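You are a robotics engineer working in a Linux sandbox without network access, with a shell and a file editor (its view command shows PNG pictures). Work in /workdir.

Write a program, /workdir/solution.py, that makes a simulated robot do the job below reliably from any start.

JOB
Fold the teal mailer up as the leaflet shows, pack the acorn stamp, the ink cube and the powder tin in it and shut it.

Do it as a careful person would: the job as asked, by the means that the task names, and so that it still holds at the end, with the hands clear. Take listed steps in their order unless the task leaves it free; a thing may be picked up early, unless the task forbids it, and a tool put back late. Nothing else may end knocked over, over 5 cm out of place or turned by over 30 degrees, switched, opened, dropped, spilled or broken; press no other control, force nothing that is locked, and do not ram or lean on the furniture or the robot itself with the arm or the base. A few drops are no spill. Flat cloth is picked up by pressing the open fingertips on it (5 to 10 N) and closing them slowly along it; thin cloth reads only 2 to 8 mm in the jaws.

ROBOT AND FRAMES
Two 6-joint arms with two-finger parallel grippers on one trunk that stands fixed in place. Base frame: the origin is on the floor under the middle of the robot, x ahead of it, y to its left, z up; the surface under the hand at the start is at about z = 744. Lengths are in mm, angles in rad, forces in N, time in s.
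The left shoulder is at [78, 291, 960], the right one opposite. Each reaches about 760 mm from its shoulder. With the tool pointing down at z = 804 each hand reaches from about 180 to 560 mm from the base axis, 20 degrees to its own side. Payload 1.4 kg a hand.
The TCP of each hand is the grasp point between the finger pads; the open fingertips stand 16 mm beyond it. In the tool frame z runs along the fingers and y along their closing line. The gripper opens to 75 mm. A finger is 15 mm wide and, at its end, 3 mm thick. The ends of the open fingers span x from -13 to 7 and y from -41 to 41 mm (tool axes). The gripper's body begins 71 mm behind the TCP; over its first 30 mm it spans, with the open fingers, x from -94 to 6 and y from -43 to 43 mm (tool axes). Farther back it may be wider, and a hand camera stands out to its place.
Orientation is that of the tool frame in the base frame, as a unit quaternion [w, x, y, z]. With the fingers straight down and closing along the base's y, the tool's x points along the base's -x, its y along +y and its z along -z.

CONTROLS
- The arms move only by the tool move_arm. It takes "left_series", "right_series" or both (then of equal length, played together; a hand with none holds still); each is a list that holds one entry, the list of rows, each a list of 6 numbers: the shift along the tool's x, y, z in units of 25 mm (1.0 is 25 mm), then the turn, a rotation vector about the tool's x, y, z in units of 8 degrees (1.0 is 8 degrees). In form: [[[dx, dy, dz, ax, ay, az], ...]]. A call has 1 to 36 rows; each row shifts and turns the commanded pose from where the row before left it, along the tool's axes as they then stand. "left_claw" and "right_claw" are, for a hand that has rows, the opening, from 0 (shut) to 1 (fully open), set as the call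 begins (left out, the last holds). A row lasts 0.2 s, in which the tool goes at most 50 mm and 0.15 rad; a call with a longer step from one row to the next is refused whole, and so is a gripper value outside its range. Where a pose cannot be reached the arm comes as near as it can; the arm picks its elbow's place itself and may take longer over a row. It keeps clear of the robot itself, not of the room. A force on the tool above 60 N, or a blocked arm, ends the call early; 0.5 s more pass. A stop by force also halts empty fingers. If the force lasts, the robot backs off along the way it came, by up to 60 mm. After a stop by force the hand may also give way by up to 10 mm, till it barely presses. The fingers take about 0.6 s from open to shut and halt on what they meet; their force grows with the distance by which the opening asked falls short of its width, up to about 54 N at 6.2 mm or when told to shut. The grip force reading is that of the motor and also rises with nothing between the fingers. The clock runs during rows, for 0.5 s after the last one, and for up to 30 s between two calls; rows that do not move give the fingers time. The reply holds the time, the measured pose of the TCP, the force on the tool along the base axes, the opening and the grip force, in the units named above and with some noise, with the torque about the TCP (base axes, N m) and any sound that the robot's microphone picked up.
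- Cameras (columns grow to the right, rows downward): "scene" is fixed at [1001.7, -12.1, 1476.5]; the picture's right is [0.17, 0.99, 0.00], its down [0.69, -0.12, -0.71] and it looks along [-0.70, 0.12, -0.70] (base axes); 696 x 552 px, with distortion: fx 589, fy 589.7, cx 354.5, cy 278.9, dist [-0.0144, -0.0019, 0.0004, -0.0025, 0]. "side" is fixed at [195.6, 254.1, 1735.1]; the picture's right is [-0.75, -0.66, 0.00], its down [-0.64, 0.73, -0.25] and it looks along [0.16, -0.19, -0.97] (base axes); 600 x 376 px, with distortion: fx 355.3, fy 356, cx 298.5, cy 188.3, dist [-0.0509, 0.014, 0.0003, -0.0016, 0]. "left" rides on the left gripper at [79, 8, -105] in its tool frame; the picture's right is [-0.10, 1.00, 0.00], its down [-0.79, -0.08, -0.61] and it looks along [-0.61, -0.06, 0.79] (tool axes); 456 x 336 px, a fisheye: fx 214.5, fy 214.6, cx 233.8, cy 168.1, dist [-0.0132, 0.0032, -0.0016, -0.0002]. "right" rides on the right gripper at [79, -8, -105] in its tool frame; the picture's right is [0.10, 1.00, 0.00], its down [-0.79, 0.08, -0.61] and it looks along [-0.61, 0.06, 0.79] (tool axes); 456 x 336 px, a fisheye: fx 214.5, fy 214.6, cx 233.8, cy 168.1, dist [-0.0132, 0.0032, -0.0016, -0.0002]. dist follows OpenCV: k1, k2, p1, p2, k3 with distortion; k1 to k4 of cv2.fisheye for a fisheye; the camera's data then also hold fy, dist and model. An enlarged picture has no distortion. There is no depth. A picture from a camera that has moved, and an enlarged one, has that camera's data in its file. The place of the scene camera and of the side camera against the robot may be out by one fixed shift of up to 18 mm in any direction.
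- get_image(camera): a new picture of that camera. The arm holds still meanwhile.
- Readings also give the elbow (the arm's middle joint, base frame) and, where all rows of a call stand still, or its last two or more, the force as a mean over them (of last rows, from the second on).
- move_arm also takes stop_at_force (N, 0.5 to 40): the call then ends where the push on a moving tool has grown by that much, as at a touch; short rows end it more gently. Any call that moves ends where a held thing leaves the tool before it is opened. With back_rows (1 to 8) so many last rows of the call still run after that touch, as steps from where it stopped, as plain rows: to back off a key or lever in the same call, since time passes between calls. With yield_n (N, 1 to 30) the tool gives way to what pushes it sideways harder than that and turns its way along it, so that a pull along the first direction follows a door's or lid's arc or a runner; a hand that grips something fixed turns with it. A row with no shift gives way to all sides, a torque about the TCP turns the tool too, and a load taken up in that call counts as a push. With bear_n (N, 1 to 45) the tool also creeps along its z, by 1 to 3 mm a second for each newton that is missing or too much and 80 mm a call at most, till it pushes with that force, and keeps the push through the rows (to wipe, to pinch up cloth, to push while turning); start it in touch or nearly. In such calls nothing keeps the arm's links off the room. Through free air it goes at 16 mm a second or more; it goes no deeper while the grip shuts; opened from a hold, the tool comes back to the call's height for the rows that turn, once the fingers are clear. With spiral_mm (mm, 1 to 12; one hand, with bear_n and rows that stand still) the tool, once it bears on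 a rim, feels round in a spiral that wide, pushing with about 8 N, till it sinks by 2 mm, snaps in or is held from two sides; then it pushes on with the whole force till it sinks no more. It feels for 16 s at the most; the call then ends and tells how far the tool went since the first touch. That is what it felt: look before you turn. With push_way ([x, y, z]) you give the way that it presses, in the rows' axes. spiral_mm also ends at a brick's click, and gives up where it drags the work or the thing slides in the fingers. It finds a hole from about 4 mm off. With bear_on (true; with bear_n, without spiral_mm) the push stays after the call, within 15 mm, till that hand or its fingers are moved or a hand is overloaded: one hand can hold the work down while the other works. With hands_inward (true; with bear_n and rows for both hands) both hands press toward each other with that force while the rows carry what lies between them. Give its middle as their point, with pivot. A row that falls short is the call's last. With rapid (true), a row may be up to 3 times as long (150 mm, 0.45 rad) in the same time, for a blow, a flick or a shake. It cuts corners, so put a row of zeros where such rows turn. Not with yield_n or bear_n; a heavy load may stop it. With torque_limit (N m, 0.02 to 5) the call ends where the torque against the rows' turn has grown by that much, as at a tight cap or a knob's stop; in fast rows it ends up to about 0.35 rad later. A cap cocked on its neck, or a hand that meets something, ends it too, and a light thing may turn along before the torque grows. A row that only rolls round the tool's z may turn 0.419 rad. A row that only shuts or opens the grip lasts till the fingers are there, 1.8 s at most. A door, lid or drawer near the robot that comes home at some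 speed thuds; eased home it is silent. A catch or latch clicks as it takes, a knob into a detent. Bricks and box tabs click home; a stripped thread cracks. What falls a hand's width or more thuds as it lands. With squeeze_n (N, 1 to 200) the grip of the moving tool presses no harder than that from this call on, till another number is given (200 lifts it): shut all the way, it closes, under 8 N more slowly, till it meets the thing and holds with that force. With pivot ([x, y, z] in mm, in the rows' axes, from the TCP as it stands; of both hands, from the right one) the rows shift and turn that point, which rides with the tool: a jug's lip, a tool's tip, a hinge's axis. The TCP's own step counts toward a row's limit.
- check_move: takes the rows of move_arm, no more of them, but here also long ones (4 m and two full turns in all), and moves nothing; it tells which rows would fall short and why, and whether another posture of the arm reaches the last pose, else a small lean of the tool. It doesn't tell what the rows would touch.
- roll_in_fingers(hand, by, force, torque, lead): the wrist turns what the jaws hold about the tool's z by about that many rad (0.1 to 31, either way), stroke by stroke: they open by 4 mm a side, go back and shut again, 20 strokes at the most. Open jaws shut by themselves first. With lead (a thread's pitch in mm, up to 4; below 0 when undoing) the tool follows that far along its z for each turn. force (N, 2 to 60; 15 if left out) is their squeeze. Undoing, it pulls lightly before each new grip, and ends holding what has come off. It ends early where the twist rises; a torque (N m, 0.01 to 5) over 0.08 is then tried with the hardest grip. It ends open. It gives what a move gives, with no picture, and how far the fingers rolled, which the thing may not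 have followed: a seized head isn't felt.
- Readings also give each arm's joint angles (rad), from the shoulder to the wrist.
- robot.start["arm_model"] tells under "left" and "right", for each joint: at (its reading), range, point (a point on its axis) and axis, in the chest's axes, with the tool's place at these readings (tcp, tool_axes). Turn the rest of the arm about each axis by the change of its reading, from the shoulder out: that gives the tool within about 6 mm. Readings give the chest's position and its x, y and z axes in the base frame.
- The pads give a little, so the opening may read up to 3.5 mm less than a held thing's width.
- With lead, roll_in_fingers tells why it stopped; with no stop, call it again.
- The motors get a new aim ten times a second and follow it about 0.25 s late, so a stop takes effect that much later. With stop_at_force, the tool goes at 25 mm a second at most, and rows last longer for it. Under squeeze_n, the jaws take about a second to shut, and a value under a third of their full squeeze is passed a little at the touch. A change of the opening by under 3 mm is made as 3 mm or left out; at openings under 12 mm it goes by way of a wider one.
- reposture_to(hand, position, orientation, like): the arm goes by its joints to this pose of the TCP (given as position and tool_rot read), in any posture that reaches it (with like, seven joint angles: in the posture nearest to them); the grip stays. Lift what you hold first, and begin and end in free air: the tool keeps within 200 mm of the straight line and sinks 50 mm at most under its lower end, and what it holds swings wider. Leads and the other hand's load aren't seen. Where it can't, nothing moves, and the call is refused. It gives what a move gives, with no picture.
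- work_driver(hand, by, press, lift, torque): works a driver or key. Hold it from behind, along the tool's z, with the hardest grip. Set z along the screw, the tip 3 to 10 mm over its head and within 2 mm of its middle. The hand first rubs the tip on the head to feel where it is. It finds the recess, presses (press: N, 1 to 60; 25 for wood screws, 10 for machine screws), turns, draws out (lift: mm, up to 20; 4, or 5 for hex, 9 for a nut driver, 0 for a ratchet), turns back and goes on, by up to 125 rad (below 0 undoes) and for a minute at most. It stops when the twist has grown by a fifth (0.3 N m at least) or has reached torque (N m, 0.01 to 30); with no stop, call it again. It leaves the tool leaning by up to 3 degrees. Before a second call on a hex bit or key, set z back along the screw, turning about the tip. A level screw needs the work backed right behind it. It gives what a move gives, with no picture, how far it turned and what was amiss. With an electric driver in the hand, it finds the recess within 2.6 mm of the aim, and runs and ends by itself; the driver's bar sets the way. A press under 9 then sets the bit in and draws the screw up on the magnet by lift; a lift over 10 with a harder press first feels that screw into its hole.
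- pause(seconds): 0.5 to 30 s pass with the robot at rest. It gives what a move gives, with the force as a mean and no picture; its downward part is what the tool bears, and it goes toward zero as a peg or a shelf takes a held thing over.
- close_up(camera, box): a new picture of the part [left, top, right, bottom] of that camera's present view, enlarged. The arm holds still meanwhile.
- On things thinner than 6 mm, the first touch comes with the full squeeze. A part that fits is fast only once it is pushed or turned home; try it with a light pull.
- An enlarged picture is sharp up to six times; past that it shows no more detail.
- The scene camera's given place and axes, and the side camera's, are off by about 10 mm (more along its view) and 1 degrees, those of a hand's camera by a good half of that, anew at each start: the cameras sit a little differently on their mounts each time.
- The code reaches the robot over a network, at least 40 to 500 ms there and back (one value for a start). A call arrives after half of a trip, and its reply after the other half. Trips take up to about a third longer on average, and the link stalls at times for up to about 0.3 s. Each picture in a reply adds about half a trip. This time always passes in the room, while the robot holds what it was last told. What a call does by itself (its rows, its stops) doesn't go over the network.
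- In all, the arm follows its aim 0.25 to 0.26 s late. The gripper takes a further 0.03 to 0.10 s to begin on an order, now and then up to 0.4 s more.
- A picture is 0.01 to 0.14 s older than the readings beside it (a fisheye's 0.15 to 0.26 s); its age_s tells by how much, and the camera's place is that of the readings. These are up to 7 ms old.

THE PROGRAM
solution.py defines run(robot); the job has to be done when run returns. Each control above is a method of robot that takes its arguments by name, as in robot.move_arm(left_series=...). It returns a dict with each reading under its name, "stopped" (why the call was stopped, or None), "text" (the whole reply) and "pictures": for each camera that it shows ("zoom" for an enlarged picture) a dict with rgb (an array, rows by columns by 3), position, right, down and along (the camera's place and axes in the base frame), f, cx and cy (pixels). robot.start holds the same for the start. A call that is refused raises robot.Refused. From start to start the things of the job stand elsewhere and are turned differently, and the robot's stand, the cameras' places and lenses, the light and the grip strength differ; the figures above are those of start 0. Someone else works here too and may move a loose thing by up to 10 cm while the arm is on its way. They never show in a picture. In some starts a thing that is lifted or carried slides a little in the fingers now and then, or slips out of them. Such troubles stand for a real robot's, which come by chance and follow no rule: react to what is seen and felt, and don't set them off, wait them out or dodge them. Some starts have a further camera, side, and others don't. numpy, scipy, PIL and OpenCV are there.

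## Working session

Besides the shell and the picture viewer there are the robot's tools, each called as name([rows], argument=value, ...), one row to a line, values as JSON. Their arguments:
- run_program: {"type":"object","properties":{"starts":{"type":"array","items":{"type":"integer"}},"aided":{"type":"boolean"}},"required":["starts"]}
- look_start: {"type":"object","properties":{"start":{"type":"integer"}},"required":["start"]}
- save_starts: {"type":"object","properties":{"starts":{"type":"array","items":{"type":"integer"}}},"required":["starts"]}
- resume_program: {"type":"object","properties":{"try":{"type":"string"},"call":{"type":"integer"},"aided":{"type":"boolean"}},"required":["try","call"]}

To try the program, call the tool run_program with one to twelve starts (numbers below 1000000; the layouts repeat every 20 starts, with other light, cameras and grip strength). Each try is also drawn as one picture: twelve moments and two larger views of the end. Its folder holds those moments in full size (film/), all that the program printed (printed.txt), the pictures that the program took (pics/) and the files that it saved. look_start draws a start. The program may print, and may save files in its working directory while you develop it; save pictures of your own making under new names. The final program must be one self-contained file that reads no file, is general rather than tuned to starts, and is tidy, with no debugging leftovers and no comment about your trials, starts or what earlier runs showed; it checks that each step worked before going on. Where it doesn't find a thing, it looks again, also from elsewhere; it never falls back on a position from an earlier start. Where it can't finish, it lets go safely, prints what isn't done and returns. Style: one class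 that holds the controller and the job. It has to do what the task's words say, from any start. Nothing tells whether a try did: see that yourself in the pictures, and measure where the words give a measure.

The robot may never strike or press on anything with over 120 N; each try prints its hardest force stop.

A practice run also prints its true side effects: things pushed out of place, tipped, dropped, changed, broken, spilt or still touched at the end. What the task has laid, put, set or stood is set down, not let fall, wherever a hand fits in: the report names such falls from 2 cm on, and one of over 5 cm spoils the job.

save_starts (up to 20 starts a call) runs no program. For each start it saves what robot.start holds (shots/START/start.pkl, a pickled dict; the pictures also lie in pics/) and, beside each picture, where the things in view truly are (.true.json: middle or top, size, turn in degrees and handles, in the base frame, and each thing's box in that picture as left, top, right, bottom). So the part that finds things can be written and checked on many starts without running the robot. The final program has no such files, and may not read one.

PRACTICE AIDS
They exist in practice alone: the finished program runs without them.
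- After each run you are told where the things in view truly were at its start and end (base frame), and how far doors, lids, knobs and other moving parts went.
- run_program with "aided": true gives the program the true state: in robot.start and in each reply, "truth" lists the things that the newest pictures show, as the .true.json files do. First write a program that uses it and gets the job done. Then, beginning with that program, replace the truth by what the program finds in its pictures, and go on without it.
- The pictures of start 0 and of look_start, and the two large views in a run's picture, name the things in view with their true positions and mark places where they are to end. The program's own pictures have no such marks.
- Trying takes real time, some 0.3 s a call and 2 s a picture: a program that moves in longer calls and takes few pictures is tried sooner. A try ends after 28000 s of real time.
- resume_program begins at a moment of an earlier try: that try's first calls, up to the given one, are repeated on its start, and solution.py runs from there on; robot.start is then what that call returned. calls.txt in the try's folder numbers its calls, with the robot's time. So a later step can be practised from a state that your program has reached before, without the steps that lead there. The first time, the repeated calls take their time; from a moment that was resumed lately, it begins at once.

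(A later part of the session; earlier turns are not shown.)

```bash
cd /workdir && sed -n 830,1130p dev/sol.py
```

```text
            self.scan(THINGS)
            self.survey()
        goal = self.best_place(np.vstack([RIM, (25, -119, 0), (-25, -119, 0)]), vec(380, 130, -84), vec(30, 60, 12))
        nooks = list(NOOKS)
        for count in range(14):
            before = self.place()
            best = min((push for nook in nooks for push in self.pushes(nook, goal)), key=lambda push: push[0], default=None)
            miss = np.linalg.norm((goal - before) / (6, 12, 3)) + self.cramp(before[None])[0] / 3
            if best is None or miss < 1.5 + count / 10:
                break
            self.shove(*best[1:])
            if np.linalg.norm(self.place() - before) < np.linalg.norm(best[-1] - before) / 4 - 1:
                nooks.remove(best[1])
        if np.linalg.norm((goal - self.place()) / (6, 12, 3)) > 5:
            raise Trouble("the mailer doesn't slide into place")

    # ---- Ways to handle card

    def hold(self, hand, x, y, force, axes):
        """Presses the mailer on the table with the shut fingertips."""
        self.to(hand, axes, (x, y, 90), claw=0)
        self.look(hand)
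        point = vec(x, y, 1.5 + abs(axes[2]) @ (6.7, 2.5, 0))
        self.to(hand, axes, point + 12 * Z)
        self.go(hand, *[self.aim(point, axes, force * part) for part in (0, .3, .6, 1)], step=10)

    def hold_floor(self, hand):
        k = SIDE[hand]
        if not self.aims[hand].force.any():
            self.hold(hand, 25 * k, 0, vec(-2 * k, 0, -36), leaning(-35 * k, 8, k * X))

    def pinch(self, hand, aim):
        """Shuts the fingers at an aim; says whether card is between them."""
        self.go(hand, *[aim] * 4, claw=0)
        return 1 < self.gap(hand) < 5

    def unhold(self, hand, height=85):
        self.shift(hand, ZERO, step=12)
        self.shift(hand, height * Z)

    def lever_up(self, hand, hinge, way, radius, angle, camera, claw, tilt, push, veer=0):
        """Sets a fingertip against the cut edge of a flat panel and swings the panel up by that edge.

        Once the edge is off the table, the hand leans aside by `veer`.
        """
        def at(point, force=ZERO, lifted=0):
            axes = leaning(tilt * way[0] + np.interp(lifted, [4, 24], [0, veer]), tilt * way[1], camera)
            return self.aim(point, axes, force, pad(axes, way, claw) - 6 * X * (veer > 0))

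        edge = hinge - radius * way - Z
        start = edge - np.clip(at(edge).point[0] - 195, 6, 11) * way
        self.go(hand, at(edge + 60 * Z, lifted=24), claw=claw)
        self.go(hand, at(start + 25 * Z))
        self.look(hand)
        self.go(hand, at(start + 8 * Z))
        self.go(hand, at(start), at(start + 2 * way, -4 * Z), at(edge, 7 * way - 4 * Z), at(edge, push * way - 2 * Z), step=5)
        arc = {t: swung(way, t) for t in range(2, angle + 1, 2)}
        self.go(hand, *[at(hinge - Z - radius * inward, push * inward + 1.8 * onward, t)
                        for t, (inward, onward) in arc.items()], step=8)
        self.go(hand, at(hinge + unit(self.tip(hand) - hinge) * (radius + 12), lifted=angle), step=15)

    def sweep(self, hand, axes, tip, hinge, way, radius, start, end, deep=0, push=0, **options):
        """Follows a panel's edge round its hinge, with the fingers `deep` past the edge."""
        fingers, aims = unit(way * (axes[:, 2] @ way) + Z * axes[2, 2]), []
        for t in np.linspace(start, end, int(abs(start - end) / 8) + 2):
            inward, onward = swung(way, t)
            point = hinge - radius * inward + deep * (fingers if fingers @ onward < 0 else inward) - 1.5 * onward
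            aims.append(self.aim(point, axes, push * (onward + max(0, cos(t)) * inward), tip))
        self.go(hand, *aims, step=15, **options)

    def bear_down(self, hand, aims, height):
        """Presses on from aim to aim, till the fingertip is down at about this height."""
        for aim in aims:
            self.go(hand, aim, step=5)
            if self.tip(hand)[2] - .3 * self.load(hand) < height or self.load(hand) > 42:
                break

    # ---- Front and back walls

    def raise_front(self):
        """Lifts floor and front wall about the back crease, pinches the wall, and lays the floor down again."""
        if self.cramp(self.place()[None]) > 7:
            self.lay_out()
        self.park(LEFT)
        x = -25 if 232 < self.aim((-25, -111, 0), np.eye(3)).point[0] < 300 else 25
        hinge, radius, axes = vec(x, 54, 0), 165.5, leaning(12, 10, -X)
        hold_back = partial(self.hold, RIGHT, x + 56, 100, vec(0, -3, -36), leaning(-45, -8, X + .6 * Y))
        follow = partial(self.sweep, LEFT, axes, pad(axes, Y, .7), hinge, Y, claw=.7)

        def wall(floor, slope):
            point = hinge - 108 * swung(Y, floor)[0] - 31 * swung(Y, slope)[0]
            return self.aim(point, facing(swung(Y, slope)[0] + .18 * X, -X))

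        hold_back()
        for tilt, push in ((2.5, 7), (5, 7), (1, 6), (3.5, 10)):
            self.lever_up(LEFT, hinge + 6 * X, Y, radius, 66, -X, 1, tilt, push, veer=13)
            follow(radius + 16, 66, 55)
            self.expect({'floor': 17}, 9)
            self.expect({'front': 0}, 4)
            self.look(LEFT)
            if self.fold('floor') < 11:
                follow(radius + 16, 55, 30)
                continue
            follow(radius + 14, 55, self.fold('floor') + 3)
            self.to(LEFT, axes, hinge - radius * swung(Y, self.fold('floor') - 2)[0] - (0, 11, 20), tip=pad(axes, Y, .7))
            follow(radius, self.fold('floor'), 70, 24, 2)
            if self.pinch(LEFT, wall(68, 76)):
                break
            follow(radius + 16, 66, 40)
        else:
            self.plate += 7
            raise Trouble("the front edge doesn't come up")
        for again in (False, True):
            if again:
                hold_back()
                self.go(LEFT, *[wall(floor, 70 + floor / 2) for floor in (10, 25, 40, 55, 72)], step=15)
            self.go(LEFT, *[wall(floor, 84) for floor in (60, 50, 38)], step=15)
            self.unhold(RIGHT, 30)
            self.shift(RIGHT, vec(100, 0, 50), vec(190, -50, 100))
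            self.haul(LEFT, self.place() - 14 * self.frame()[1][:, 1])
            self.go(LEFT, *[wall(floor, 88) for floor in (28, 18, 9, 0)],
                    *[wall(0, slope) for slope in (100, 110, 120, 105, 90)], step=15)
            self.haul(LEFT, self.best_place(RIM.clip((-230, -56, 0), (230, 195, 0)), vec(378, 130, -84), vec(15, 50, 8)))
            self.go(LEFT, wall(0, 78), wall(0, 62), step=15)
            self.expect({'front': 60, 'back': 22, 'lid': 0})
            self.expect({'floor': 0}, 0)
            self.inspect(RIGHT, views=((240, -20, 150), (270, 30, 170)))
            if self.fold('back') + .6 * self.fold('lid') > 14:
                break
        self.grip(LEFT, .5)
        self.shift(LEFT, vec(0, -22, 48), vec(-30, -10, 110), vec(-220, 30, 130))

    def crease_front(self):
        """Bends the front wall flat onto the floor, so that it springs back to upright."""
        axes, x = leaning(38, 10, -X), -24
        hinge, tip = vec(x, -54, 0), pad(axes, Y, .5)
        to = partial(self.to, LEFT, axes, tip=tip, claw=.5)

        def over(angle, press=0, push=0):
            return self.aim(hinge + 4 * Z - 51 * swung(Y, angle)[0], axes, push * Y - press * Z, tip)

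        self.hold(RIGHT, 36, 30, vec(0, -3, -42), leaning(-48, 10, X))
        to((-150, -90, 110))
        for _ in range(3):
            to((x, -105, 75))
            self.look(LEFT, 5)
            to((x, -105, 25))
            self.sweep(LEFT, axes, tip, hinge, Y, 57.5, 50, 115, 11, 4)
            self.go(LEFT, over(122, 2, 3.5), over(132, 3, 3.5), step=6)
            self.expect({'front': 127})
            self.look(LEFT, 6)
            self.bear_down(LEFT, [over(*values, 3.5) for values in np.linspace((138, 6), (168, 36), 10)], 14)
            flat = -26 < self.tip(LEFT)[1] < 6 and self.load(LEFT) > 8
            self.go(LEFT, over(140), over(110), over(80), step=12)
            to((x, -72, 42), (x, -101, 42), (x, -101, 42), (x, -85, 46), step=10)
            to((x, -85, 100))
            if flat:
                break
            self.expect({'front': 62})
        else:
            raise Trouble("the front wall doesn't go down")
        to((-170, -50, 110))
        self.expect({'front': 80, 'left front ear': -38, 'right front ear': -38})

    def raise_back(self):
        """Takes the lid by its wing and cranks the back wall over, with the lid kept upright."""
        axes, hinge = leaning(15, 0, X), vec(-100, 54, 0)
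        tip = pad(axes, -Y, .8)
        self.to(LEFT, leaning(20, 10, -Y), (-150, 0, 160))
        self.hold(RIGHT, 25, -29, vec(0, 2, -38), leaning(-38, 32, X))
        self.inspect(LEFT, views=((150, 0, 160), (180, 30, 180)))
        start = self.fold('back') - 3
        behind = hinge - 151 * swung(-Y, start)[0] + vec(-7, 17, -18)
        self.to(LEFT, axes, (-107, 110, behind[2] + 65), behind + 60 * Z, behind, tip=tip, claw=.8)
        self.sweep(LEFT, axes, tip, hinge, -Y, 151, start, 80, 20, 2)

        def crank(wall, lid, press=0, push=0):
            inward, onward = swung(-Y, wall)
            return self.aim(hinge - 58 * inward - 25 * swung(-Y, lid)[0], leaning(15, lid - 90, X),
                            push * onward - press * Z, TIP + 43 * vec(-sin(15), 0, cos(15)))

        if not self.pinch(LEFT, crank(83, 83, 0, 4)):
            raise Trouble("the lid's wing isn't between the fingers")
        self.go(LEFT, crank(100, 98, 0, 4), crank(115, 110, 0, 5), crank(130, 115, 0, 7), step=8)
        self.bear_down(LEFT, [crank(*values, 9) for values in np.linspace((140, 111, 2), (167, 90, 24), 8)], 37)
        self.robot.pause(seconds=2)
        self.go(LEFT, crank(150, 90, 0, 6), crank(130, 85, 0, 4), crank(110, 80, 0, 2), crank(95, 72), crank(79, 64), step=8)
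        self.grip(LEFT, .6)
        self.shift(LEFT, vec(-70, 0, 30), vec(-100, -50, 30))
        self.expect({'back': 80, 'lid': -28, 'left back ear': -38, 'right back ear': -38})
        self.unhold(RIGHT, 100)

    def fold_ears(self, hand):
        """Bends the two ears of one side far in, so that they spring back to a right angle."""
        k = SIDE[hand]
        if self.aims[hand].force.any():
            self.unhold(hand)
        self.inspect(hand)
        self.to(hand, leaning(-25 * k, 0, -Y), (200 * k, -20, 110), claw=0)
        self.hold_floor(OTHER[hand])

        def push(j, angle, clear=4, axes=None):
            along, onward = vec(k * cos(angle), -j * sin(angle), 0), vec(-k * sin(angle), -j * cos(angle), 0)
            point = vec(92.4 * k, 55 * j, np.interp(angle, [-10, 105, 166], [12, 30, 24]) + 2 * (clear > 6))
            point += (37 * along if angle > 0 else 50 * along - 13 * k * X) - clear * onward
            if axes is None:
                axes = leaning(-36 * k, np.interp(angle, [50, 120], [0, 18] if j > 0 else [10, 0]), k * X)
            return self.aim(point, axes, 2 * onward)

        def bend(j, start):
            self.to(hand, steep, (165 * k, 60 * j, 70))
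            self.look(hand)
            self.go(hand, self.aim((152 * k, (70 - start) * j, 25), steep), push(j, start, 20), step=20)
            for angles in (np.linspace(start, 72, 11), np.linspace(80, 166, 9)):
                self.go(hand, *[push(j, t) for t in angles], step=12)
                if np.linalg.norm(self.lag(hand, self.aims[hand])) > 15:
                    return False
            return True

        low, steep = leaning(-60 * k, 0, -Y), leaning(-36 * k, 0, k * X)
        self.to(hand, low, (190 * k, 90, 60))
        self.look(hand)
        self.to(hand, low, (160 * k, 115, 20))
        self.go(hand, push(1, -40, 30, low), *[push(1, t, 7, low) for t in np.linspace(-40, 85, 10)], step=12)
        self.to(hand, low, (135 * k, 70, 24), (175 * k, 70, 60), (175 * k, 60, 80))
        self.expect({hand + ' back ear': 38, 'back': 82})
        for j, start, name in ((1, 15, 'back'), (-1, -40, 'front')):
            for _ in range(3):
                if bend(j, start):
                    break
                self.to(hand, steep, (160 * k, 60 * j, 40), (160 * k, 30 * j, 75), (75 * k, 35 * j, 75))
                self.to(hand, steep, *[(75 * k, y * j, z) for y, z in ((35, 47), (62, 47), (45, 50), (45, 75))], step=12)
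                start = min(start, -15)
            else:
                raise Trouble(f"the {name} ear doesn't go round")
            self.go(hand, *[push(j, t) for t in (140, 110, 80, 55)], step=15)
            self.to(hand, steep, (150 * k, 10 * j, 40), (160 * k, 0, 70))
            self.expect({f'{hand} {name} ear': 85, name: 77})

    def square_walls(self):
        """Nudges the front and back walls upright, so that the side walls pass over the ears."""
        axes = leaning(36, 0, -X)
        self.to(LEFT, axes, (-170, -60, 45), (-130, -90, 45), (-75, -90, 42))
        self.to(LEFT, axes, (-75, -52, 42), step=12)
        self.to(LEFT, axes, (-75, -80, 42), (-150, -80, 60), (-200, 0, 80))
        self.expect({'front': 89})
        axes = leaning(68, 0, -Y)
        self.to(LEFT, axes, (-190, 80, 60))
        self.look(LEFT)
        self.to(LEFT, axes, (-150, 88, 28), (-78, 88, 28))
        self.to(LEFT, axes, (-78, 50, 28), step=12)
        self.to(LEFT, axes, (-78, 80, 28), (-150, 85, 28), (-190, 60, 80))
        self.expect({'back': 88})

    # ---- Side walls

    def raise_side(self, hand):
        """Lifts the inner wall, pinches it, and sets the creases above and below the outer wall."""
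        k = SIDE[hand]
        way, hinge = -k * X, vec(154 * k, -6, 0)
        if self.aims[hand].force.any():
            self.unhold(hand)
        self.to(hand, leaning(0, 0, -Y), (230 * k, -6, 90))
        self.hold_floor(OTHER[hand])
        axes = leaning(-25 * k, 12, -Y)
        follow = partial(self.sweep, hand, axes, pad(axes, way, .6), hinge, way, claw=.6)

        def wall(outer, inner, push=0):
            inward = swung(way, outer)[0]
            point = vec(95.7 * k, -8, 0) - 58.3 * inward - 42 * swung(way, inner)[0]
            return self.aim(point, leaning(k * (inner - 90), 15, -Y), push * inward)

        for tilt, push in ((12, 7), (9, 7), (16, 6), (12, 10)):
            self.lever_up(hand, hinge, way, 64, 56, -Y, .3, tilt, push)
            follow(82, 56, 20, 15)
            follow(64, 24, 62, 22, 1.6)
            if self.pinch(hand, wall(3, 65)):
                break
        else:
            raise Trouble("the side's edge doesn't come up")
        self.go(hand, wall(3, 70, 6), wall(3, 90, 8), wall(3, 112, 8), step=10)
        self.go(hand, wall(30, 112, 3), wall(55, 112), wall(80, 112), step=10)
        self.go(hand, wall(40, 90), step=10)
        self.grip(hand, .5)
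        self.shift(hand, vec(0, -10, 40))
        self.expect({hand + ' outer': 42, hand + ' top': 35, hand + ' inner': 4})

    def crease_side(self, hand):
        """Bends the wall's top and its foot further, so that the side stands like a tent."""
        k = SIDE[hand]

        def at(x, z, inward=0, down=0):
            return self.aim((k * x, -8, z), leaning(-10 * k, 20, -Y), vec(-k * inward, 0, -down))

        self.hold_floor(OTHER[hand])
        self.go(hand, at(200, 100), at(190, 60), claw=0)
        self.go(hand, at(150, 58, 2), at(135, 55, 4, 3), at(128, 40, 4, 6), at(130, 25, 5, 8), at(132, 16, 7, 9), step=8)
        self.go(hand, at(130, 30), at(130, 60), at(160, 75), step=8)
        axes = leaning(-45 * k, 20, -Y)
        self.to(hand, axes, (190 * k, -8, 60), (180 * k, -8, 12))
        follow = partial(self.sweep, hand, axes, TIP, vec(95.7 * k, -8, 0), -k * X, 60)
```

```bash
cd /workdir && wc -l dev/sim.py && cat dev/s && grep -n -i -E 'environ|crease|yield|tuck' dev/sim.py | cut -c1-240; sed -n 1,40p dev/dry.py | cut -c1-220
```

```text
159 dev/sim.py
#!/bin/bash
cd /workdir/dev; OMP_NUM_THREADS=1 python sim.py "$@" 2>&1 | cut -c1-${W:-170}
13:    P['tuck flap']=('lid',(0,217),(1,0),161,[[(-80.5,217),(80.5,217),(80.5,248),(74,263.5),(58.5,270),(-58.5,270),(-74,263.5),(-80.5,248)]])
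22:PAN=panels();MU=os.environ.get('MU','.45')
44:            for i in range(4): W+=f'<geom name="{c}{"pad" if i==0 else "fin"}{"+-"[k<0]}#{i}" {mesh(A,[(xx,k*yy,l[0]) for l in lv[i:i+2] for xx in(l[1],6.7) for yy in l[2:]])} {cc} friction="{os.environ.get("MUF",1 if i==0 else .7)}" con
"""offline kinematic dry run: dry.py x y yaw [stages]"""
import sys,io,contextlib,traceback
from lib import *
import col
def frames(A,q):
    p,R,P,X=A.fk(q,True)
    X=X*np.sign([1,X[1]@np.cross([0,0,1],P[1]-P[0]),1,1,X[4]@(P[4]-P[3]),1])[:,None]
    fr=lambda o,a,b:(o,np.column_stack([unit(a),b,np.cross(unit(a),b)]))
    return [fr(P[1],P[2]-P[1],X[1]),fr(P[2],P[3]-P[2],X[1]),fr(P[3],X[4],X[1]),(p,R)]
class Fake:
    Refused=ValueError
    def __init__(s,x,y,yaw,z=737):
        s.start=pickle.load(open('/workdir/shots/14/start.pkl','rb'));s.z=z;s.warn=[]
        s.start['truth']=[dict(name='teal mailer',centre=[x,y,z],yaw=yaw,tilt=0)]+[dict(name=n,now=0) for n in ['front wall','back wall','lid','tuck flap']+[a+b for a in('left ','right ') for b in('lid wing','front ear',
        s.A={h:Arm(s.start['arm_model'][h],np.array(s.start['chest position'])) for h in H}
        s.P={h:(np.array(s.start[h+'_position']),quat(s.start[h+'_tool_rot'])) for h in H}
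        s.q={h:s.A[h].at for h in H};s.g={h:75 for h in H}
    def rep(s,stop=None):
        r=dict(s.start,stopped=stop,text='')
        for h in H:
            r[h+'_position']=s.P[h][0]+[0,0,max(0,s.z-min((s.P[h][0]+s.P[h][1]@[0,y*s.g[h]/2,16])[2] for y in(-1,1)))];r[h+'_tool_rot']=np.roll(Rot.from_matrix(s.P[h][1]).as_quat(),1);r[h+'_joint angles']=np.insert(s.q[h
        return r
    def move_arm(s,**k):
        hs=[h for h in H if h+'_series' in k];stop=None;w=dict(ik=0,arm=99,plate=99,table=99,j=9)
        for h in hs: s.g[h]=75*k.get(h+'_claw',s.g[h]/75)
        for i in range(len(k[hs[0]+'_series'][0])):
            for h in hs:
                r=np.array(k[h+'_series'][0][i]);p,R=s.P[h];s.P[h]=p+R@r[:3]*25,R@rotv(np.radians(r[3:]*8))
                assert np.linalg.norm(r[:3])<=2 and np.radians(np.linalg.norm(r[3:])*8)<=.15
                s.q[h],e=s.A[h].ik(*s.P[h],s.q[h])
                if e>w['ik']: w['ik']=e;w['q']=h[0]+str(np.round(s.q[h],2).tolist())
                if 'stop_at_force' in k and min((s.P[h][0]+s.P[h][1]@[0,y*s.g[h]/2,16])[2] for y in(-1,1))<s.z+3: stop='touch'
            S={h:col.spheres(frames(s.A[h],s.q[h]),6,s.g[h]) for h in H}
            d=col.pairs(*S.values())[:10,:10]
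            if d.min()<w['arm']: w['arm']=d.min();w['pair']=tuple(map(int,np.unravel_index(d.argmin(),d.shape)))
            for h in hs:
                P,r=S[h];w['plate']=min(w['plate'],(np.hypot(np.maximum(P[3:,:,0]-160,0),np.maximum(np.abs(P[3:,:,2]-835)-35,0))-r[3:]).min(),(np.linalg.norm(P[4:,:,:2]-s.A[h].pt[0,:2],axis=-1)-r[4:]).min()-65)
                w['table']=min(w['table'],(P[3:10,:,2]-r[3:10]).min()-s.z)
            if stop: break
        m=[f'ik {w["ik"]:.0f} {w["q"]}']*bool(w['ik']>1) if 'q' in w else []
```

```bash
cd /workdir && sed -n 22,159p dev/sim.py | cut -c1-260
```

```text
PAN=panels();MU=os.environ.get('MU','.45')
def mesh(A,pts): A.append(f'<mesh name="m{len(A)}" vertex="{S(pts)}"/>');return f'type="mesh" mesh="m{len(A)-1}"'
def build(arms,x,y,yaw,z,items):
    A=[];act=[];eq=[]
    def pan(n):
        par,o,ax,L,polys=PAN[n];s=f'<body name="p{n}"'+(f' pos="{S([x,y,z+.1])}" euler="0 0 {yaw}"><freejoint/>' if par is None else f'><joint name="{n}" pos="{S([*o,0])}" axis="{S([*ax,0],1)}" armature="3e-4" damping="{L*4e-5}" frictionloss="{L*.135e-3}" solr
        for i,p in enumerate(polys):
            t=1.4 if 'inner' in n and i else 1.5
            s+=f'<geom name="{"".join(w[0] for w in n.split()) or "floor"}{"tab" if t<1.5 else ""}#{i}" {mesh(A,[(*q,h) for q in p for h in(-t,t)])} density="180" friction="{MU}" contype="1" conaffinity="15"/>'
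        return s+''.join(pan(c) for c in PAN if PAN[c][0]==n)+'</body>'
    W=pan('')
    for h,bit in zip(H,(2,4)):
        a=arms[h];F=dry.frames(a,a.at);cc=f'contype="{bit}" conaffinity="{14-bit}" mass="0"';c=h[0].upper()
        for j in range(6):
            W+=f'<body gravcomp="1"><inertial pos="{S(a.pt[min(j+1,5)])}" mass="{[.3,1,.7,.4,.3,.5][j]}" diaginertia=".001 .001 .001"/><joint name="{h}{j}" pos="{S(a.pt[j])}" axis="{S(a.ax[j],1)}" damping="{Ctl.K[j]*9e-5}" frictionloss="{[.6,.6,.6,.08,.06,.03]
            act.append(f'<position joint="{h}{j}" kp="{Ctl.K[j]/1e3}"/>')
            for i,(l,p,q,ra,rb) in enumerate(col.CAP[:5]):
                if l==j-1: W+=f'<geom name="{c}{["upper","elbow","fore","j4","j5"][i]}" type="capsule" size="{(ra+rb)/2e3}" fromto="{S([F[l][0]+F[l][1]@p,F[l][0]+F[l][1]@q])}" {cc} friction=".6"/>'
        W+=f'<body name="{h}" pos="{S(a.tcp)}" quat="{S(np.roll(Rot.from_matrix(a.R0).as_quat(),1),1)}"><geom name="{c}body" type="box" pos="-.044 0 -.08" size=".05 .044 .01" {cc} friction=".6"/><geom name="{c}motor" type="capsule" fromto="-.044 0 -.1 -.044 0 
        for k in 1,-1:
            lv=[(16,-7,0,2.5),(-11,-30,0,7),(-42,-60,1,20),(-56,-94,1,26),(-70,-94,1,27)]
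            W+=f'<body gravcomp="1"><inertial pos="0 0 -.03" mass=".06" diaginertia="4e-5 4e-5 4e-5"/><joint name="{h}f{k}" type="slide" axis="0 {k} 0" range="0 .0375" damping="100" armature=".3"/>'
            for i in range(4): W+=f'<geom name="{c}{"pad" if i==0 else "fin"}{"+-"[k<0]}#{i}" {mesh(A,[(xx,k*yy,l[0]) for l in lv[i:i+2] for xx in(l[1],6.7) for yy in l[2:]])} {cc} friction="{os.environ.get("MUF",1 if i==0 else .7)}" condim="4"/>'
            W+='</body>'
        act.append(f'<position joint="{h}f1" kp="35000" forcerange="-100 100"/>');eq.append(f'<joint joint1="{h}f1" joint2="{h}f-1" solref=".004 1" solimp=".999 .999 .001"/>')
        W+='</body>'*7
    for t in items:
        sz=np.array(t['size'])/2;W+=f'<body name="{t["name"]}" pos="{S([*t["centre"][:2],z-1.5+sz[2]])}" euler="0 0 {t["yaw"]}"><freejoint/><geom name="{t["name"].split()[1]}" '+(f'type="cylinder" size="{S(sz[1:])}"' if 'tin' in t['name'] else f'type="box" siz
    return mujoco.MjModel.from_xml_string(f'''<mujoco><option timestep=".002" cone="elliptic" impratio="100" integrator="implicitfast"/><default><geom solref=".008 1" solimp=".9 .98 .001"/></default><asset>{"".join(A)}</asset>
<worldbody><geom name="table" type="plane" pos="0 0 {(z-1.5)/1e3}" size="1 1 1" friction="{MU}" contype="8" conaffinity="15"/>{W}</worldbody><equality>{"".join(eq)}</equality><actuator>{"".join(act)}</actuator></mujoco>''')
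class Sim:
    Refused=ValueError
    def __init__(s,x,y,yaw,z=737,start=14,verbose=True):
        st=pickle.load(open(f'/workdir/shots/{start}/start.pkl','rb'));s.A={h:Arm(st['arm_model'][h],np.array(st['chest position'])) for h in H};s.verbose=verbose;s.z=z
        s.items=[dict(name='acorn stamp',centre=[485,-214],size=[50,38,20],yaw=34),dict(name='ink cube',centre=[522,-275],size=[36,36,18],yaw=20),dict(name='powder tin',centre=[549,-341],size=[43,43,18],yaw=0)]
        s.m=m=build(s.A,x,y,yaw,z,s.items);m.dof_armature[:6]=[.2]*3+[1e-3]*3;s.d=d=mujoco.MjData(m);mujoco.mj_setConst(m,d);s.N=list(PAN)[1:]
        s.jid=np.array([m.joint(n).id for n in s.N]);s.qa=m.jnt_qposadr[s.jid];s.L=np.array([PAN[n][3] for n in s.N])
        s.st=dict(rest=np.zeros(16),anchor=np.zeros(16),E=np.full(16,9.),P={h:s.A[h].fk(s.A[h].at) for h in H},q={h:s.A[h].at for h in H},g={h:1. for h in H},gc={h:1. for h in H},lock={h:0 for h in H})
        s.ja={h:[m.joint(f'{h}{j}').qposadr[0] for j in range(6)] for h in H}
        for h in H: d.joint(h+'f1').qpos=d.joint(h+'f-1').qpos=.0375
        s.gn=[m.geom(i).name.split('#')[0] for i in range(m.ngeom)];s.con={};s.warn=set();s.tick({});s.base=st;s.start=dict(st,**s.rep());s.start['clock']=0;s.nshot=0
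    def q(s,h): return s.d.qpos[s.ja[h]]+s.A[h].at
    def force(s,h):
        J=s.A[h].jac(s.q(h))[2];return -np.linalg.solve(J.T,Ctl.K*(s.st['q'][h]-s.q(h))-Ctl.K*.09*s.d.qvel[s.m.joint(h+'0').dofadr[0]:][:6])[:3]
    def tick(s,q1,T=.2):
        m,d,t=s.m,s.d,s.st;q0=dict(t['q']);n=int(round(T/.02));f=np.zeros(6)
        for i in range(n):
            for k,h in enumerate(H):
                if h in q1: t['q'][h]=q0[h]+(q1[h]-q0[h])*(i+1)/n
                t['gc'][h]+=np.clip((t['g'][h] or -.1)-t['gc'][h],-.033,.033)
                d.ctrl[7*k:7*k+6]=t['q'][h]-s.A[h].at;d.ctrl[7*k+6]=.0375*t['gc'][h]
            a=np.degrees(d.qpos[s.qa]);up=.5*(a-9)>np.maximum(t['rest'],0);t['anchor'][up]=.5*(a[up]-9)
            r=np.where(up,t['anchor'],np.minimum(t['rest'],t['anchor']+np.where(t['anchor']>5,.25,.5)*(a-t['anchor']+9+.25*t['anchor'])));t['rest']=r=np.where(r<0,np.maximum(r,np.minimum(0,a-t['E'])),r)
            r[np.array(['ear' in n for n in s.N])&(a<-36)&(t['anchor']==0)]=-45;t['E'][r==-45]=37
            t['E']=np.maximum(t['E'],np.abs(a-r));m.qpos_spring[s.qa]=np.radians(r);m.jnt_stiffness[s.jid]=1.35e-3*s.L/np.radians(t['E'])*(.8+.2*np.sqrt(t['E']/30))
            for h in H:
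                ii=[s.N.index(h+n) for n in(' outer wall',' wall top',' inner wall')]
                if not t['lock'][h] and a[ii[1]]>79 and a[ii].sum()>268 and a[ii[0]]<93: t['lock'][h]=1;s.snd='heard: click, click'
                if t['lock'][h]: m.qpos_spring[s.qa[ii]]=np.radians([90,82,98]);m.jnt_stiffness[s.jid[ii]]=5
            mujoco.mj_step(m,d,10)
            if i%3==0:
                for c,(g1,g2) in enumerate(d.contact.geom):
                    a,b=sorted([s.gn[g1],s.gn[g2]])
                    if b=='table' and a[0] not in 'LR' or a=='table' or all(t['lock'].values()) and a[1:] in('fe','be','w') and b[1:] in('ow','iw','wt'): continue
                    mujoco.mj_contactForce(m,d,c,f)
                    if f[0]>.25: s.con[a+'/'+b]=max(s.con.get(a+'/'+b,0),f[0])
    def pinched(s,h):
        c=h[0].upper();T={'+':set(),'-':set()}
        for g in s.d.contact.geom:
            a,b=sorted(s.gn[i] for i in g)
            if a[0]==c and a[-1] in T and b!='table': T[a[-1]].add(b)
        return bool(T['+']&T['-']) and s.st['g'][h]==0
    def rep(s,stop=None):
        d=s.d;r=dict(stopped=stop,text=s.__dict__.pop('snd',''),clock=round(d.time,1))
        for h in H:
            p,R=s.A[h].fk(s.q(h));r.update({h+'_position':p,h+'_tool_rot':np.roll(Rot.from_matrix(R).as_quat(),1),h+'_joint angles':np.insert(s.q(h),2,0),h+'_finger_gap':round(max(2.5*s.pinched(h),d.joint(h+'f1').qpos[0]*2e3+2.5*(s.st['g'][h]==0)),1),h+'_force
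        def thing(n,b): R=b.xmat.reshape(3,3);return dict(name=n,centre=list(b.xpos*1e3),yaw=np.degrees(np.arctan2(R[1,0],R[0,0])),tilt=np.degrees(np.arccos(min(1,R[2,2]))))
        r['truth']=[thing('teal mailer',d.body('p'))]+[dict(name='teal mailer '+n,now=round(a,1)) for n,a in zip(s.N,np.degrees(d.qpos[s.qa]).tolist())]+[dict(thing(t['name'],d.body(t['name'])),size=t['size']) for t in s.items]
        return r
    def move_arm(s,**k):
        hs=[h for h in H if h+'_series' in k];t=s.st;stop=None
        for h in hs: t['g'][h]=k.get(h+'_claw',t['g'][h])
        if 'squeeze_n' in k:
            for h in hs: s.m.actuator_forcerange[7*H.index(h)+6,0]=-2*min(50,k['squeeze_n'])
        for i in range(len(k[hs[0]+'_series'][0])):
            q={}
            for h in hs:
                r=np.array(k[h+'_series'][0][i]);p,R=t['P'][h];t['P'][h]=p+R@r[:3]*25,R@rotv(np.radians(r[3:]*8))
                assert np.linalg.norm(r[:3])<=2 and np.radians(np.linalg.norm(r[3:])*8)<=.15
                q[h],e=s.A[h].ik(*t['P'][h],t['q'][h])
                if e>2: s.warn.add('!IK')
            s.tick(q)
            B={h:col.spheres(dry.frames(s.A[h],t['q'][h]),6,75*t['g'][h]) for h in H};dd=col.pairs(*B.values())[:10,:10]
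            if dd.min()<15: s.warn.add('!ARM%d-%d'%np.unravel_index(dd.argmin(),dd.shape))
            for h in hs:
                P,r=B[h]
                if min((np.hypot(np.maximum(P[3:,:,0]-160,0),np.maximum(np.abs(P[3:,:,2]-835)-35,0))-r[3:]).min(),(np.linalg.norm(P[4:,:,:2]-s.A[h].pt[0,:2],axis=-1)-r[4:]).min()-65)<10: s.warn.add('!PLATE')
            if max(np.linalg.norm(s.force(h)) for h in hs)>65:
                stop='force';s.warn.add('!FORCE')
                for h in H: t['q'][h]=s.q(h);t['P'][h]=s.A[h].fk(s.q(h))
                break
        s.tick({},.5);return s.rep(stop)
    def reposture_to(s,hand,**k): s.st['q'][hand]=s.q(hand);s.st['P'][hand]=(np.array(k['position']),Rot.from_quat(np.roll(k['orientation'],-1)).as_matrix());s.tick({},.5);return s.rep()
    def flush(s):
        o=' '.join([f'{k}:{v:.0f}' for k,v in s.con.items() if k not in getattr(s,'prev',{}) or v>2*s.prev[k]+3]+sorted(s.warn));s.prev=s.con;s.con={};s.warn=set();return o
    def pause(s,seconds): s.tick({},seconds);return s.rep()
    def get_image(s,**k): return dict(s.rep(),pictures=dict(s.base['pictures'],zoom=s.base['pictures']['scene']))
    close_up=get_image
    def draw(s,az=-60,el=25,W=520,span=520):
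        m,d=s.m,s.d;C=d.body('p').xpos*1e3+[0,0,90];R=d.body('p').xmat.reshape(3,3);a=np.arctan2(R[1,0],R[0,0])+np.radians(az);e=np.radians(el)
        n=np.array([np.cos(a)*np.cos(e),np.sin(a)*np.cos(e),np.sin(e)]);u=np.array([-np.sin(a),np.cos(a),0]);B=np.array([u,np.cross(u,n),n])*W/span
        im=np.full((W*4//5,W,3),235,'u1');zb=np.full(im.shape[:2],-1e9);ball=Rot.random(40,1).apply([1,0,0])
        for g in range(1,m.ngeom):
            z=m.geom_size[g];ty=m.geom_type[g];i=m.geom_dataid[g]
            P=m.mesh_vert[m.mesh_vertadr[i]:][:m.mesh_vertnum[i]] if ty==7 else np.array([(a,b,c) for a in(-1,1) for b in(-1,1) for c in(-1,1)])*z if ty==6 else np.vstack([(ball*z[0] if ty==3 else [(z[0]*np.cos(t),z[0]*np.sin(t),0) for t in np.arange(16)*np.pi
            P=((P@d.geom_xmat[g].reshape(3,3).T+d.geom_xpos[g])*1e3-C)@B.T+[W/2,W*.4,0];hull=ConvexHull(P)
            c=np.array({'L':(90,90,200),'R':(200,130,90)}.get(s.gn[g][0],(130+sum(map(ord,s.gn[g]))*37%90,210,60)))
            for f,q in zip(hull.simplices,hull.equations):
                if q[2]<.02: continue
                lo=np.clip(P[f,:2].min(0),0,[W,W*.8]).astype(int);hi=np.clip(P[f,:2].max(0)+2,0,[W,W*.8]).astype(int)
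                if (hi<=lo).any(): continue
                k=np.zeros((hi-lo)[::-1],'u1');cv2.fillConvexPoly(k,np.round((P[f,:2]-lo)*16).astype('i4'),1,shift=4);Y,X=np.nonzero(k);X+=lo[0];Y+=lo[1]
                D=np.clip(-(q[0]*X+q[1]*Y+q[3])/q[2],P[f,2].min(),P[f,2].max());ok=D>zb[Y,X];zb[Y[ok],X[ok]]=D[ok];im[Y[ok],X[ok]]=c*(.55+.45*(q[:3]@unit([.4,-.7,.6])))
        return im
    def shot(s,tag='',views=((-60,25),),**k):
        for v in views: s.nshot+=1;cv2.imwrite(f'/workdir/runs/0_sim/s{s.nshot:03d}_{tag}.png',s.draw(*v,**k))
    def dump(s): return dict(st=s.st,qpos=s.d.qpos.copy(),time=s.d.time)
    def load(s,k): s.st=k['st'];s.d.qpos[:]=k['qpos'];s.d.time=k['time'];s.tick({})
if __name__=='__main__':
    import argparse,importlib
    a=argparse.ArgumentParser();a.add_argument('-p',default='374,121,-84');a.add_argument('-f',type=int,default=0);a.add_argument('-t',type=int);a.add_argument('-m',default='hook');a=a.parse_args()
    import hook;mod=importlib.import_module(a.m);D='/workdir/runs/0_sim';os.makedirs(D,exist_ok=True);os.chdir(D)
    for f in glob.glob('s*'): os.remove(f)
    r=Sim(*map(float,a.p.split(',')));t0=time.time()
    if a.f: k,d=pickle.load(open(f'k_{a.p}_{a.f-1}.pkl','rb'));r.load(k);r.start=r.rep();j=hook.revive(d,r,mod.Dev)
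    else: j=hook.start(r,mod.Dev)
    hook.play(j,a.t,lambda i:pickle.dump((r.dump(),j.state()),open(f'k_{a.p}_{i}.pkl','wb')))
    print('real',round(time.time()-t0))
```

```bash
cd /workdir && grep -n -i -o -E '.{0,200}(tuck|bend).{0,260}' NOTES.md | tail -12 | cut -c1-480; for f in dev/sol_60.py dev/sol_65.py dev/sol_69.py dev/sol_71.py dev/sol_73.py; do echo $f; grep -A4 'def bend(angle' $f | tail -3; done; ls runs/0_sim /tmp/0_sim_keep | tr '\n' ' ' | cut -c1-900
```

```text
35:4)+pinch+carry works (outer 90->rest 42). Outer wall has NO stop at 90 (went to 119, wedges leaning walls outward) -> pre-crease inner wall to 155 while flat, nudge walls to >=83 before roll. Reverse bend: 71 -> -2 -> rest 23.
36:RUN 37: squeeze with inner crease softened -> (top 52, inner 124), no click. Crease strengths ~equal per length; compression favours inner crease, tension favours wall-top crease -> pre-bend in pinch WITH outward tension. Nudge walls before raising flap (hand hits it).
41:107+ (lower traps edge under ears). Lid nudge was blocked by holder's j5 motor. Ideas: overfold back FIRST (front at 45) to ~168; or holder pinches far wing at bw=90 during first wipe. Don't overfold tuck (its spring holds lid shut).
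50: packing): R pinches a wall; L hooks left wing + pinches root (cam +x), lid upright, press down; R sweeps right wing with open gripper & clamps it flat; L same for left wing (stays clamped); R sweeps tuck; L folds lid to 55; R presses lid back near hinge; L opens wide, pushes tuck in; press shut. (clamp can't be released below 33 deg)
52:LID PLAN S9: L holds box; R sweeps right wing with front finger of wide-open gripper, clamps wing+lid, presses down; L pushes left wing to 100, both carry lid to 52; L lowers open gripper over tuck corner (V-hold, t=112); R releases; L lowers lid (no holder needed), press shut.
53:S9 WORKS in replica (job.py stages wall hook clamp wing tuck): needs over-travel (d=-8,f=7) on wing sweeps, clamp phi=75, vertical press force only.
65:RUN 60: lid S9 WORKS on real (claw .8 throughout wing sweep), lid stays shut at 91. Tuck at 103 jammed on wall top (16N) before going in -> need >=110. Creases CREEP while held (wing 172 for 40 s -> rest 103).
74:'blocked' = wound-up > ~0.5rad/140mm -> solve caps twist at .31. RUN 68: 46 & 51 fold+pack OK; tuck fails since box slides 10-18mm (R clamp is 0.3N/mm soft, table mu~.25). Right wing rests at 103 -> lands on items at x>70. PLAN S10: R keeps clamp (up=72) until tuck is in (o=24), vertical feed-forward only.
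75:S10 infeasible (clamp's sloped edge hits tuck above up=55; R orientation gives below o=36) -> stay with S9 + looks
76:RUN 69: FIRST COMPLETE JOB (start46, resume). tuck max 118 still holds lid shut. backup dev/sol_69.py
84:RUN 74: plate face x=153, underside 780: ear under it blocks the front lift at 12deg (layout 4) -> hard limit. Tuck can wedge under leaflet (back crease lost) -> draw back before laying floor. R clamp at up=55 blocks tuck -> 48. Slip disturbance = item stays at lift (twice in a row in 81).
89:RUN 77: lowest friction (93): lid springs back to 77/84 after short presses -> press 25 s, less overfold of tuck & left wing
dev/sol_60.py
            return self.aim(self.on_lid(52, -25, 105, 0) - 40 * back + behind * outward, axes, -push * outward,
                            pad(axes, Y, 1))

dev/sol_65.py
            return self.aim(self.on_lid(52, -25, 105, 0) - 40 * back + behind * outward, axes, -push * outward,
                            pad(axes, Y, 1))

dev/sol_69.py
            return self.aim(self.on_lid(52, -25, 105, 0) - 35 * back + behind * outward, axes,
                            -push * (Z + .25 * outward * Y), pad(axes, Y, 1))

dev/sol_71.py
            return self.aim(self.on_lid(52, -25, 105, 0) - 35 * back + behind * outward, axes,
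                            -push * (Z + .25 * outward * Y), pad(axes, Y, 1))

dev/sol_73.py
            return self.aim(self.on_lid(52, -25, 105, 0) - 35 * back + behind * outward, axes,
                            -push * (Z + .25 * outward * Y), pad(axes, Y, 1))

/tmp/0_sim_keep: k_251,174,-63_0.pkl k_251,174,-63_1.pkl k_273,65,-84_0.pkl k_273,65,-84_1.pkl k_280,188,-61_0.pkl k_280,188,-61_1.pkl k_280,188,-61_2.pkl k_283,190,-61_0.pkl k_283,190,-61_1.pkl k_283,190,-61_2.pkl k_290,110,-84_0.pkl k_290,110,-84_1.pkl k_290,190,-64_0.pkl k_290,190,-64_1.pkl k_290,190,-64_2.pkl k_290,190,-64_3.pkl k_290,190,-64_4.pkl k_290,200,-56_0.pkl k_290,200,-56_1.pkl k_290,200,-56_2.pkl k_290,200,-56_3.pkl k_290,200,-56_4.pkl k_290,200,-60_0.pkl k_290,200,-60_1.pkl k_290,200,-60_2.pkl k_295,200,-62_0.pkl k_295,200,-62_1.pkl k_295,200,-62_2.pkl k_295,200,-62_3.pkl k_325,130,-76_0.pkl k_325,130,-76_1.pkl k_325,130,-76_2.pkl k_374,121,-84_0.pkl k_374,121,-84_1.pkl k_374,121,-84_10.pkl k_374,121,-84_11.pkl k_374,121,-84_12.pkl k_374,121,-84_13.pkl k_374,121,-84_14.pkl k_374,121,-84_15.pkl k_374,121,-84_16.pkl k_374,121,-84_17.pkl k_374,121,-84_18.pkl k_374,121,-84_19
```

```bash
cd /workdir && for s in 111 112 116 117 118 119 120; do echo "#### $s"; grep -E '^ (1447|1466|1467|1469)[# ]' runs/080_start$s/out.txt | cut -c1-150;  grep -E '^ 1425#' runs/080_start$s/out.txt | head -1| cut -c1-150; done; grep -n -B3 -A12 'STOP' runs/080_start120/out.txt | head -50 | cut -c1-200
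```

```text
#### 111
 1447#403 L -78 9 119 e 9 -9 3 F -3 3 0 g0 | llw=114 X=385 yaw=-91
 1466#409 R 55 18 92 e -2 -6 -4 F 0 -2 6 g6 | Y=136 yaw=-95 Py=2
 1467 look59 L 0.87  d -3 3 0 -3 tip 3 -4 0
 1469#412 L -27 -39 118 e -2 -1 -1 F -1 -4 5 g75 | l=40 tf=90 X=394
 1425#387 R 113 62 103 e -2 -14 -3 F 1 5 -2 g60 L -72 47 119 e -4 -7 -5 F -2 0 26 g2 | llw=1 rlw=20 X=393 Y=133 yaw=-95 Iy=0
#### 112
 1447#440 L -76 9 120 e 11 -8 4 F -3 2 -1 g0 | llw=115 X=373 Y=160 yaw=-79
 1466#446 R 59 21 89 e 2 -4 -7 F 2 -3 8 g5 | l=36 X=377
 1467 look69 L 0.90  d -3 0 0 -2 tip 1 -2 0
 1469#449 L -21 -22 126 e 4 16 7 F -1 2 30 g75 | l=45 tf=2 X=379
 1425#424 R 115 65 102 e 0 -11 -4 F 0 6 -2 g60 L -70 48 119 e -2 -6 -5 F 0 -1 22 g2 | rlw=21 X=377 yaw=-83
#### 116
 1447#449 L -77 10 120 e 10 -8 4 F -1 -1 -1 g0 | llw=112 X=380
 1466#455 R 57 20 93 e 0 -5 -3 F 4 -2 8 g6 | X=382 Iy=0
 1467 look67 L 0.84  d 1 0 0 -3 tip 0 -7 0
 1469#458 L -23 -23 125 e 2 16 6 F -3 -1 27 g75 | l=47 tf=2 Z=748 tilt=2 At=2 It=2 Pt=2
 1425#433 R 114 66 105 e -2 -10 -1 F 1 5 -1 g59 L -72 49 119 e -4 -5 -5 F -4 -1 26 g2 | rlw=34
#### 117
 1447#418 L -77 9 120 e 10 -9 4 F -1 3 -1 g0 | llw=109
 1466#424 R 57 22 92 e 0 -3 -3 F 1 0 7 g6 | 
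 1467 look61 L 0.88  d 1 0 0 -2 tip 0 -6 0
 1469#427 L -28 -37 117 e -3 2 -2 F -1 -1 7 g75 | tf=95
 1425#402 R 113 66 105 e -3 -10 -1 F -1 3 -2 g59 L -72 49 118 e -4 -5 -6 F -3 -1 25 g2 | rlw=26 X=372
#### 118
 1447#437 L -76 9 122 e 11 -9 6 F -1 -3 -1 g0 | llw=114 X=375
 1466#443 R 57 22 92 e 0 -3 -4 F 2 -4 7 g6 | X=379 Y=124
 1467 look83 L 0.86  d -1 2 0 -2 tip 3 -4 0
 1469#446 L -28 -39 120 e -3 -1 1 F 1 -2 5 g75 | tf=89 Ay=3
 1425#421 R 113 68 105 e -2 -8 -1 F 1 6 -1 g60 L -72 47 119 e -4 -7 -5 F -2 -2 25 g2 | rlw=21 X=377 Y=122
#### 119
 1447#399 L -76 9 119 e 11 -9 3 F -2 1 -2 g0 | llw=118 X=366 yaw=-84
 1466#405 R 55 23 93 e -2 -1 -3 F 0 -2 5 g6 | X=375
 1467 look63 L 0.85  d -1 2 0 -3 tip 3 -5 0
 1469#408 L -26 -38 116 e -1 1 -3 F 0 -1 4 g75 | tf=95
 1425#383 R 112 66 105 e -3 -10 -1 F 1 0 0 g60 L -70 46 118 e -2 -8 -6 F -2 -2 26 g2 | rlw=22 X=371 Y=130 yaw=-88
#### 120
 1447#460 L -77 8 123 e 10 -9 7 F -2 4 0 g0 | llw=110 X=375
 1466#466 R 57 21 94 e 0 -3 -2 F -1 3 3 g5 | X=379 Y=133 yaw=-84 Ay=0
 1467 look64 L 0.89  d 0 1 0 -4 tip 2 -9 0
 1469#469 L -21 -21 127 e 4 17 8 F -2 1 24 g74 | l=44 tf=2
 1425#444 R 115 66 106 e -1 -10 0 F 1 8 -1 g60 L -71 48 120 e -3 -6 -4 F -1 -1 25 g2 | rlw=27 llw=1 X=376 Y=130 yaw=-83
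274- 1146#269 L -98 -5 29 e 0 0 1 F 1 1 2 g30 | lwt=98 liw=45
275- 1146#270 L -98 -5 22 e 0 0 0 F 0 -1 2 g25 | liw=58
276- 1146#271 L -99 -4 15 e -1 1 1 F 0 1 4 g26 | liw=60
277:  STOP 272 stopped in row 2 (right hand): the force on the tool passed its limit at 60 N (the readings are from after the stop); the commanded pose is now the measured one
278- 1170#274 L -90 -4 15 e 2 1 0 F 0 0 3 g8 | fw=90 lwt=68 liw=112 Y=173
279-TROUBLE 274 stopped in row 2 (right hand): the force on the tool passed its limit at 60 N (the readings are from after the stop); the commanded pose is now the measured one
280- 1527#276 L -90 -4 15 e 0 0 0 F 1 0 1 g18 | lwt=70 liw=106
281- 1529#277 L -91 -21 149 e -1 1 -1 F -1 0 -2 g18 | 
282- 1531#278 L -232 -52 194 e 0 -1 2 F 1 -3 -1 g18 | 
283- 1527#279 R 20 4 5 e -1 2 2 F -1 0 0 g10 | 
284- 1529#280 R 61 -8 146 e -1 -2 -3 F 0 1 -2 g10 | 
285- 1531#281 R 454 -177 194 e -2 -1 3 F 0 1 0 g10 | 
286- 1539#282 L -132 -21 150 e -2 -1 0 F 1 -1 2 g18 | 
287- 1539 look44 L 0.90  d 2 -2 0 0 tip -2 -1 0 lfe=80(90) lo=72(90) lt=76(70) li=7(106) rfe=83(88)
288- 1540#284 L -233 -53 191 e 2 -2 -1 F 1 -3 -2 g18 | 
289- 1162#285 R 25 0 88 e 0 0 -2 F 0 -1 0 g0 | 
```

```bash
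cd /workdir && for s in runs/080_start* runs/075_start*; do echo -n "$s: "; grep -E '^ (854|85[0-9]|84[0-9])#' $s/out.txt | awk '{for(i=1;i<=NF;i++) if($i=="F" && $(i+3)>20) printf "%s%d ", $2,$(i+3)}'; echo; done; grep -h STOP runs/07[5-9]*/out.txt runs/080*/out.txt | cut -c1-130
```

```text
runs/080_start111: 
runs/080_start112: 
runs/080_start116: 
runs/080_start117: 
runs/080_start118: 
runs/080_start119: 
runs/080_start120: 
runs/075_start104: 
runs/075_start82: 
runs/075_start83: 
runs/075_start85: 
runs/075_start90: 
runs/075_start93: 
runs/075_start95: 
  STOP 130 left hand out of reach, approached as far as the arm can: row 1 (row 1: the arm would meet the robot's body; short by 5
  STOP 131 left hand out of reach, approached as far as the arm can: row 1 (row 1: the arm would meet the robot's body; short by 5
  STOP 141 left hand out of reach, approached as far as the arm can: row 2 (row 2: the arm would meet the robot's body; short by 1
  STOP 143 left hand out of reach, approached as far as the arm can: row 1 (row 1: the arm would meet the robot's body; short by 1
  STOP 145 left hand out of reach, approached as far as the arm can: row 1 (row 1: the arm would meet the robot's body; short by 2
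  STOP 156 left hand out of reach, approached as far as the arm can: row 1 (row 1: the arm would meet the robot's body; short by 6
  STOP 70 left hand out of reach, approached as far as the arm can: row 1 (row 1: the arm would meet the robot's body; short by 6.
  STOP 72 left hand out of reach, approached as far as the arm can: row 1 (row 1: the arm would meet the robot's body; short by 5.
  STOP 74 left hand out of reach, approached as far as the arm can: row 1 (row 1: the arm would meet the robot's body; short by 4.
  STOP 85 left hand out of reach, approached as far as the arm can: row 1 (row 1: the arm would meet the robot's body; short by 21
  STOP 314 stopped in row 6 (right hand): the arm was blocked; the commanded pose is now the measured one
  STOP 320 stopped in row 4 (left hand): the held thing left the tool; the commanded pose is now the measured one
  STOP 454 stopped in row 1 (left hand): the held thing left the tool; the commanded pose is now the measured one
  STOP 464 stopped in row 2 (left hand): the held thing left the tool; the commanded pose is now the measured one
  STOP 456 stopped in row 3 (right hand): the held thing left the tool; the commanded pose is now the measured one
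  STOP 285 stopped in row 1 (left hand): the held thing left the tool; the commanded pose is now the measured one
  STOP 341 stopped in row 1 (right hand): the held thing left the tool; the commanded pose is now the measured one
  STOP 439 stopped in row 2 (left hand): the held thing left the tool; the commanded pose is now the measured one
  STOP 269 stopped in row 1 (left hand): the held thing left the tool; the commanded pose is now the measured one
  STOP 272 stopped in row 2 (right hand): the force on the tool passed its limit at 60 N (the readings are from after the stop); t
```

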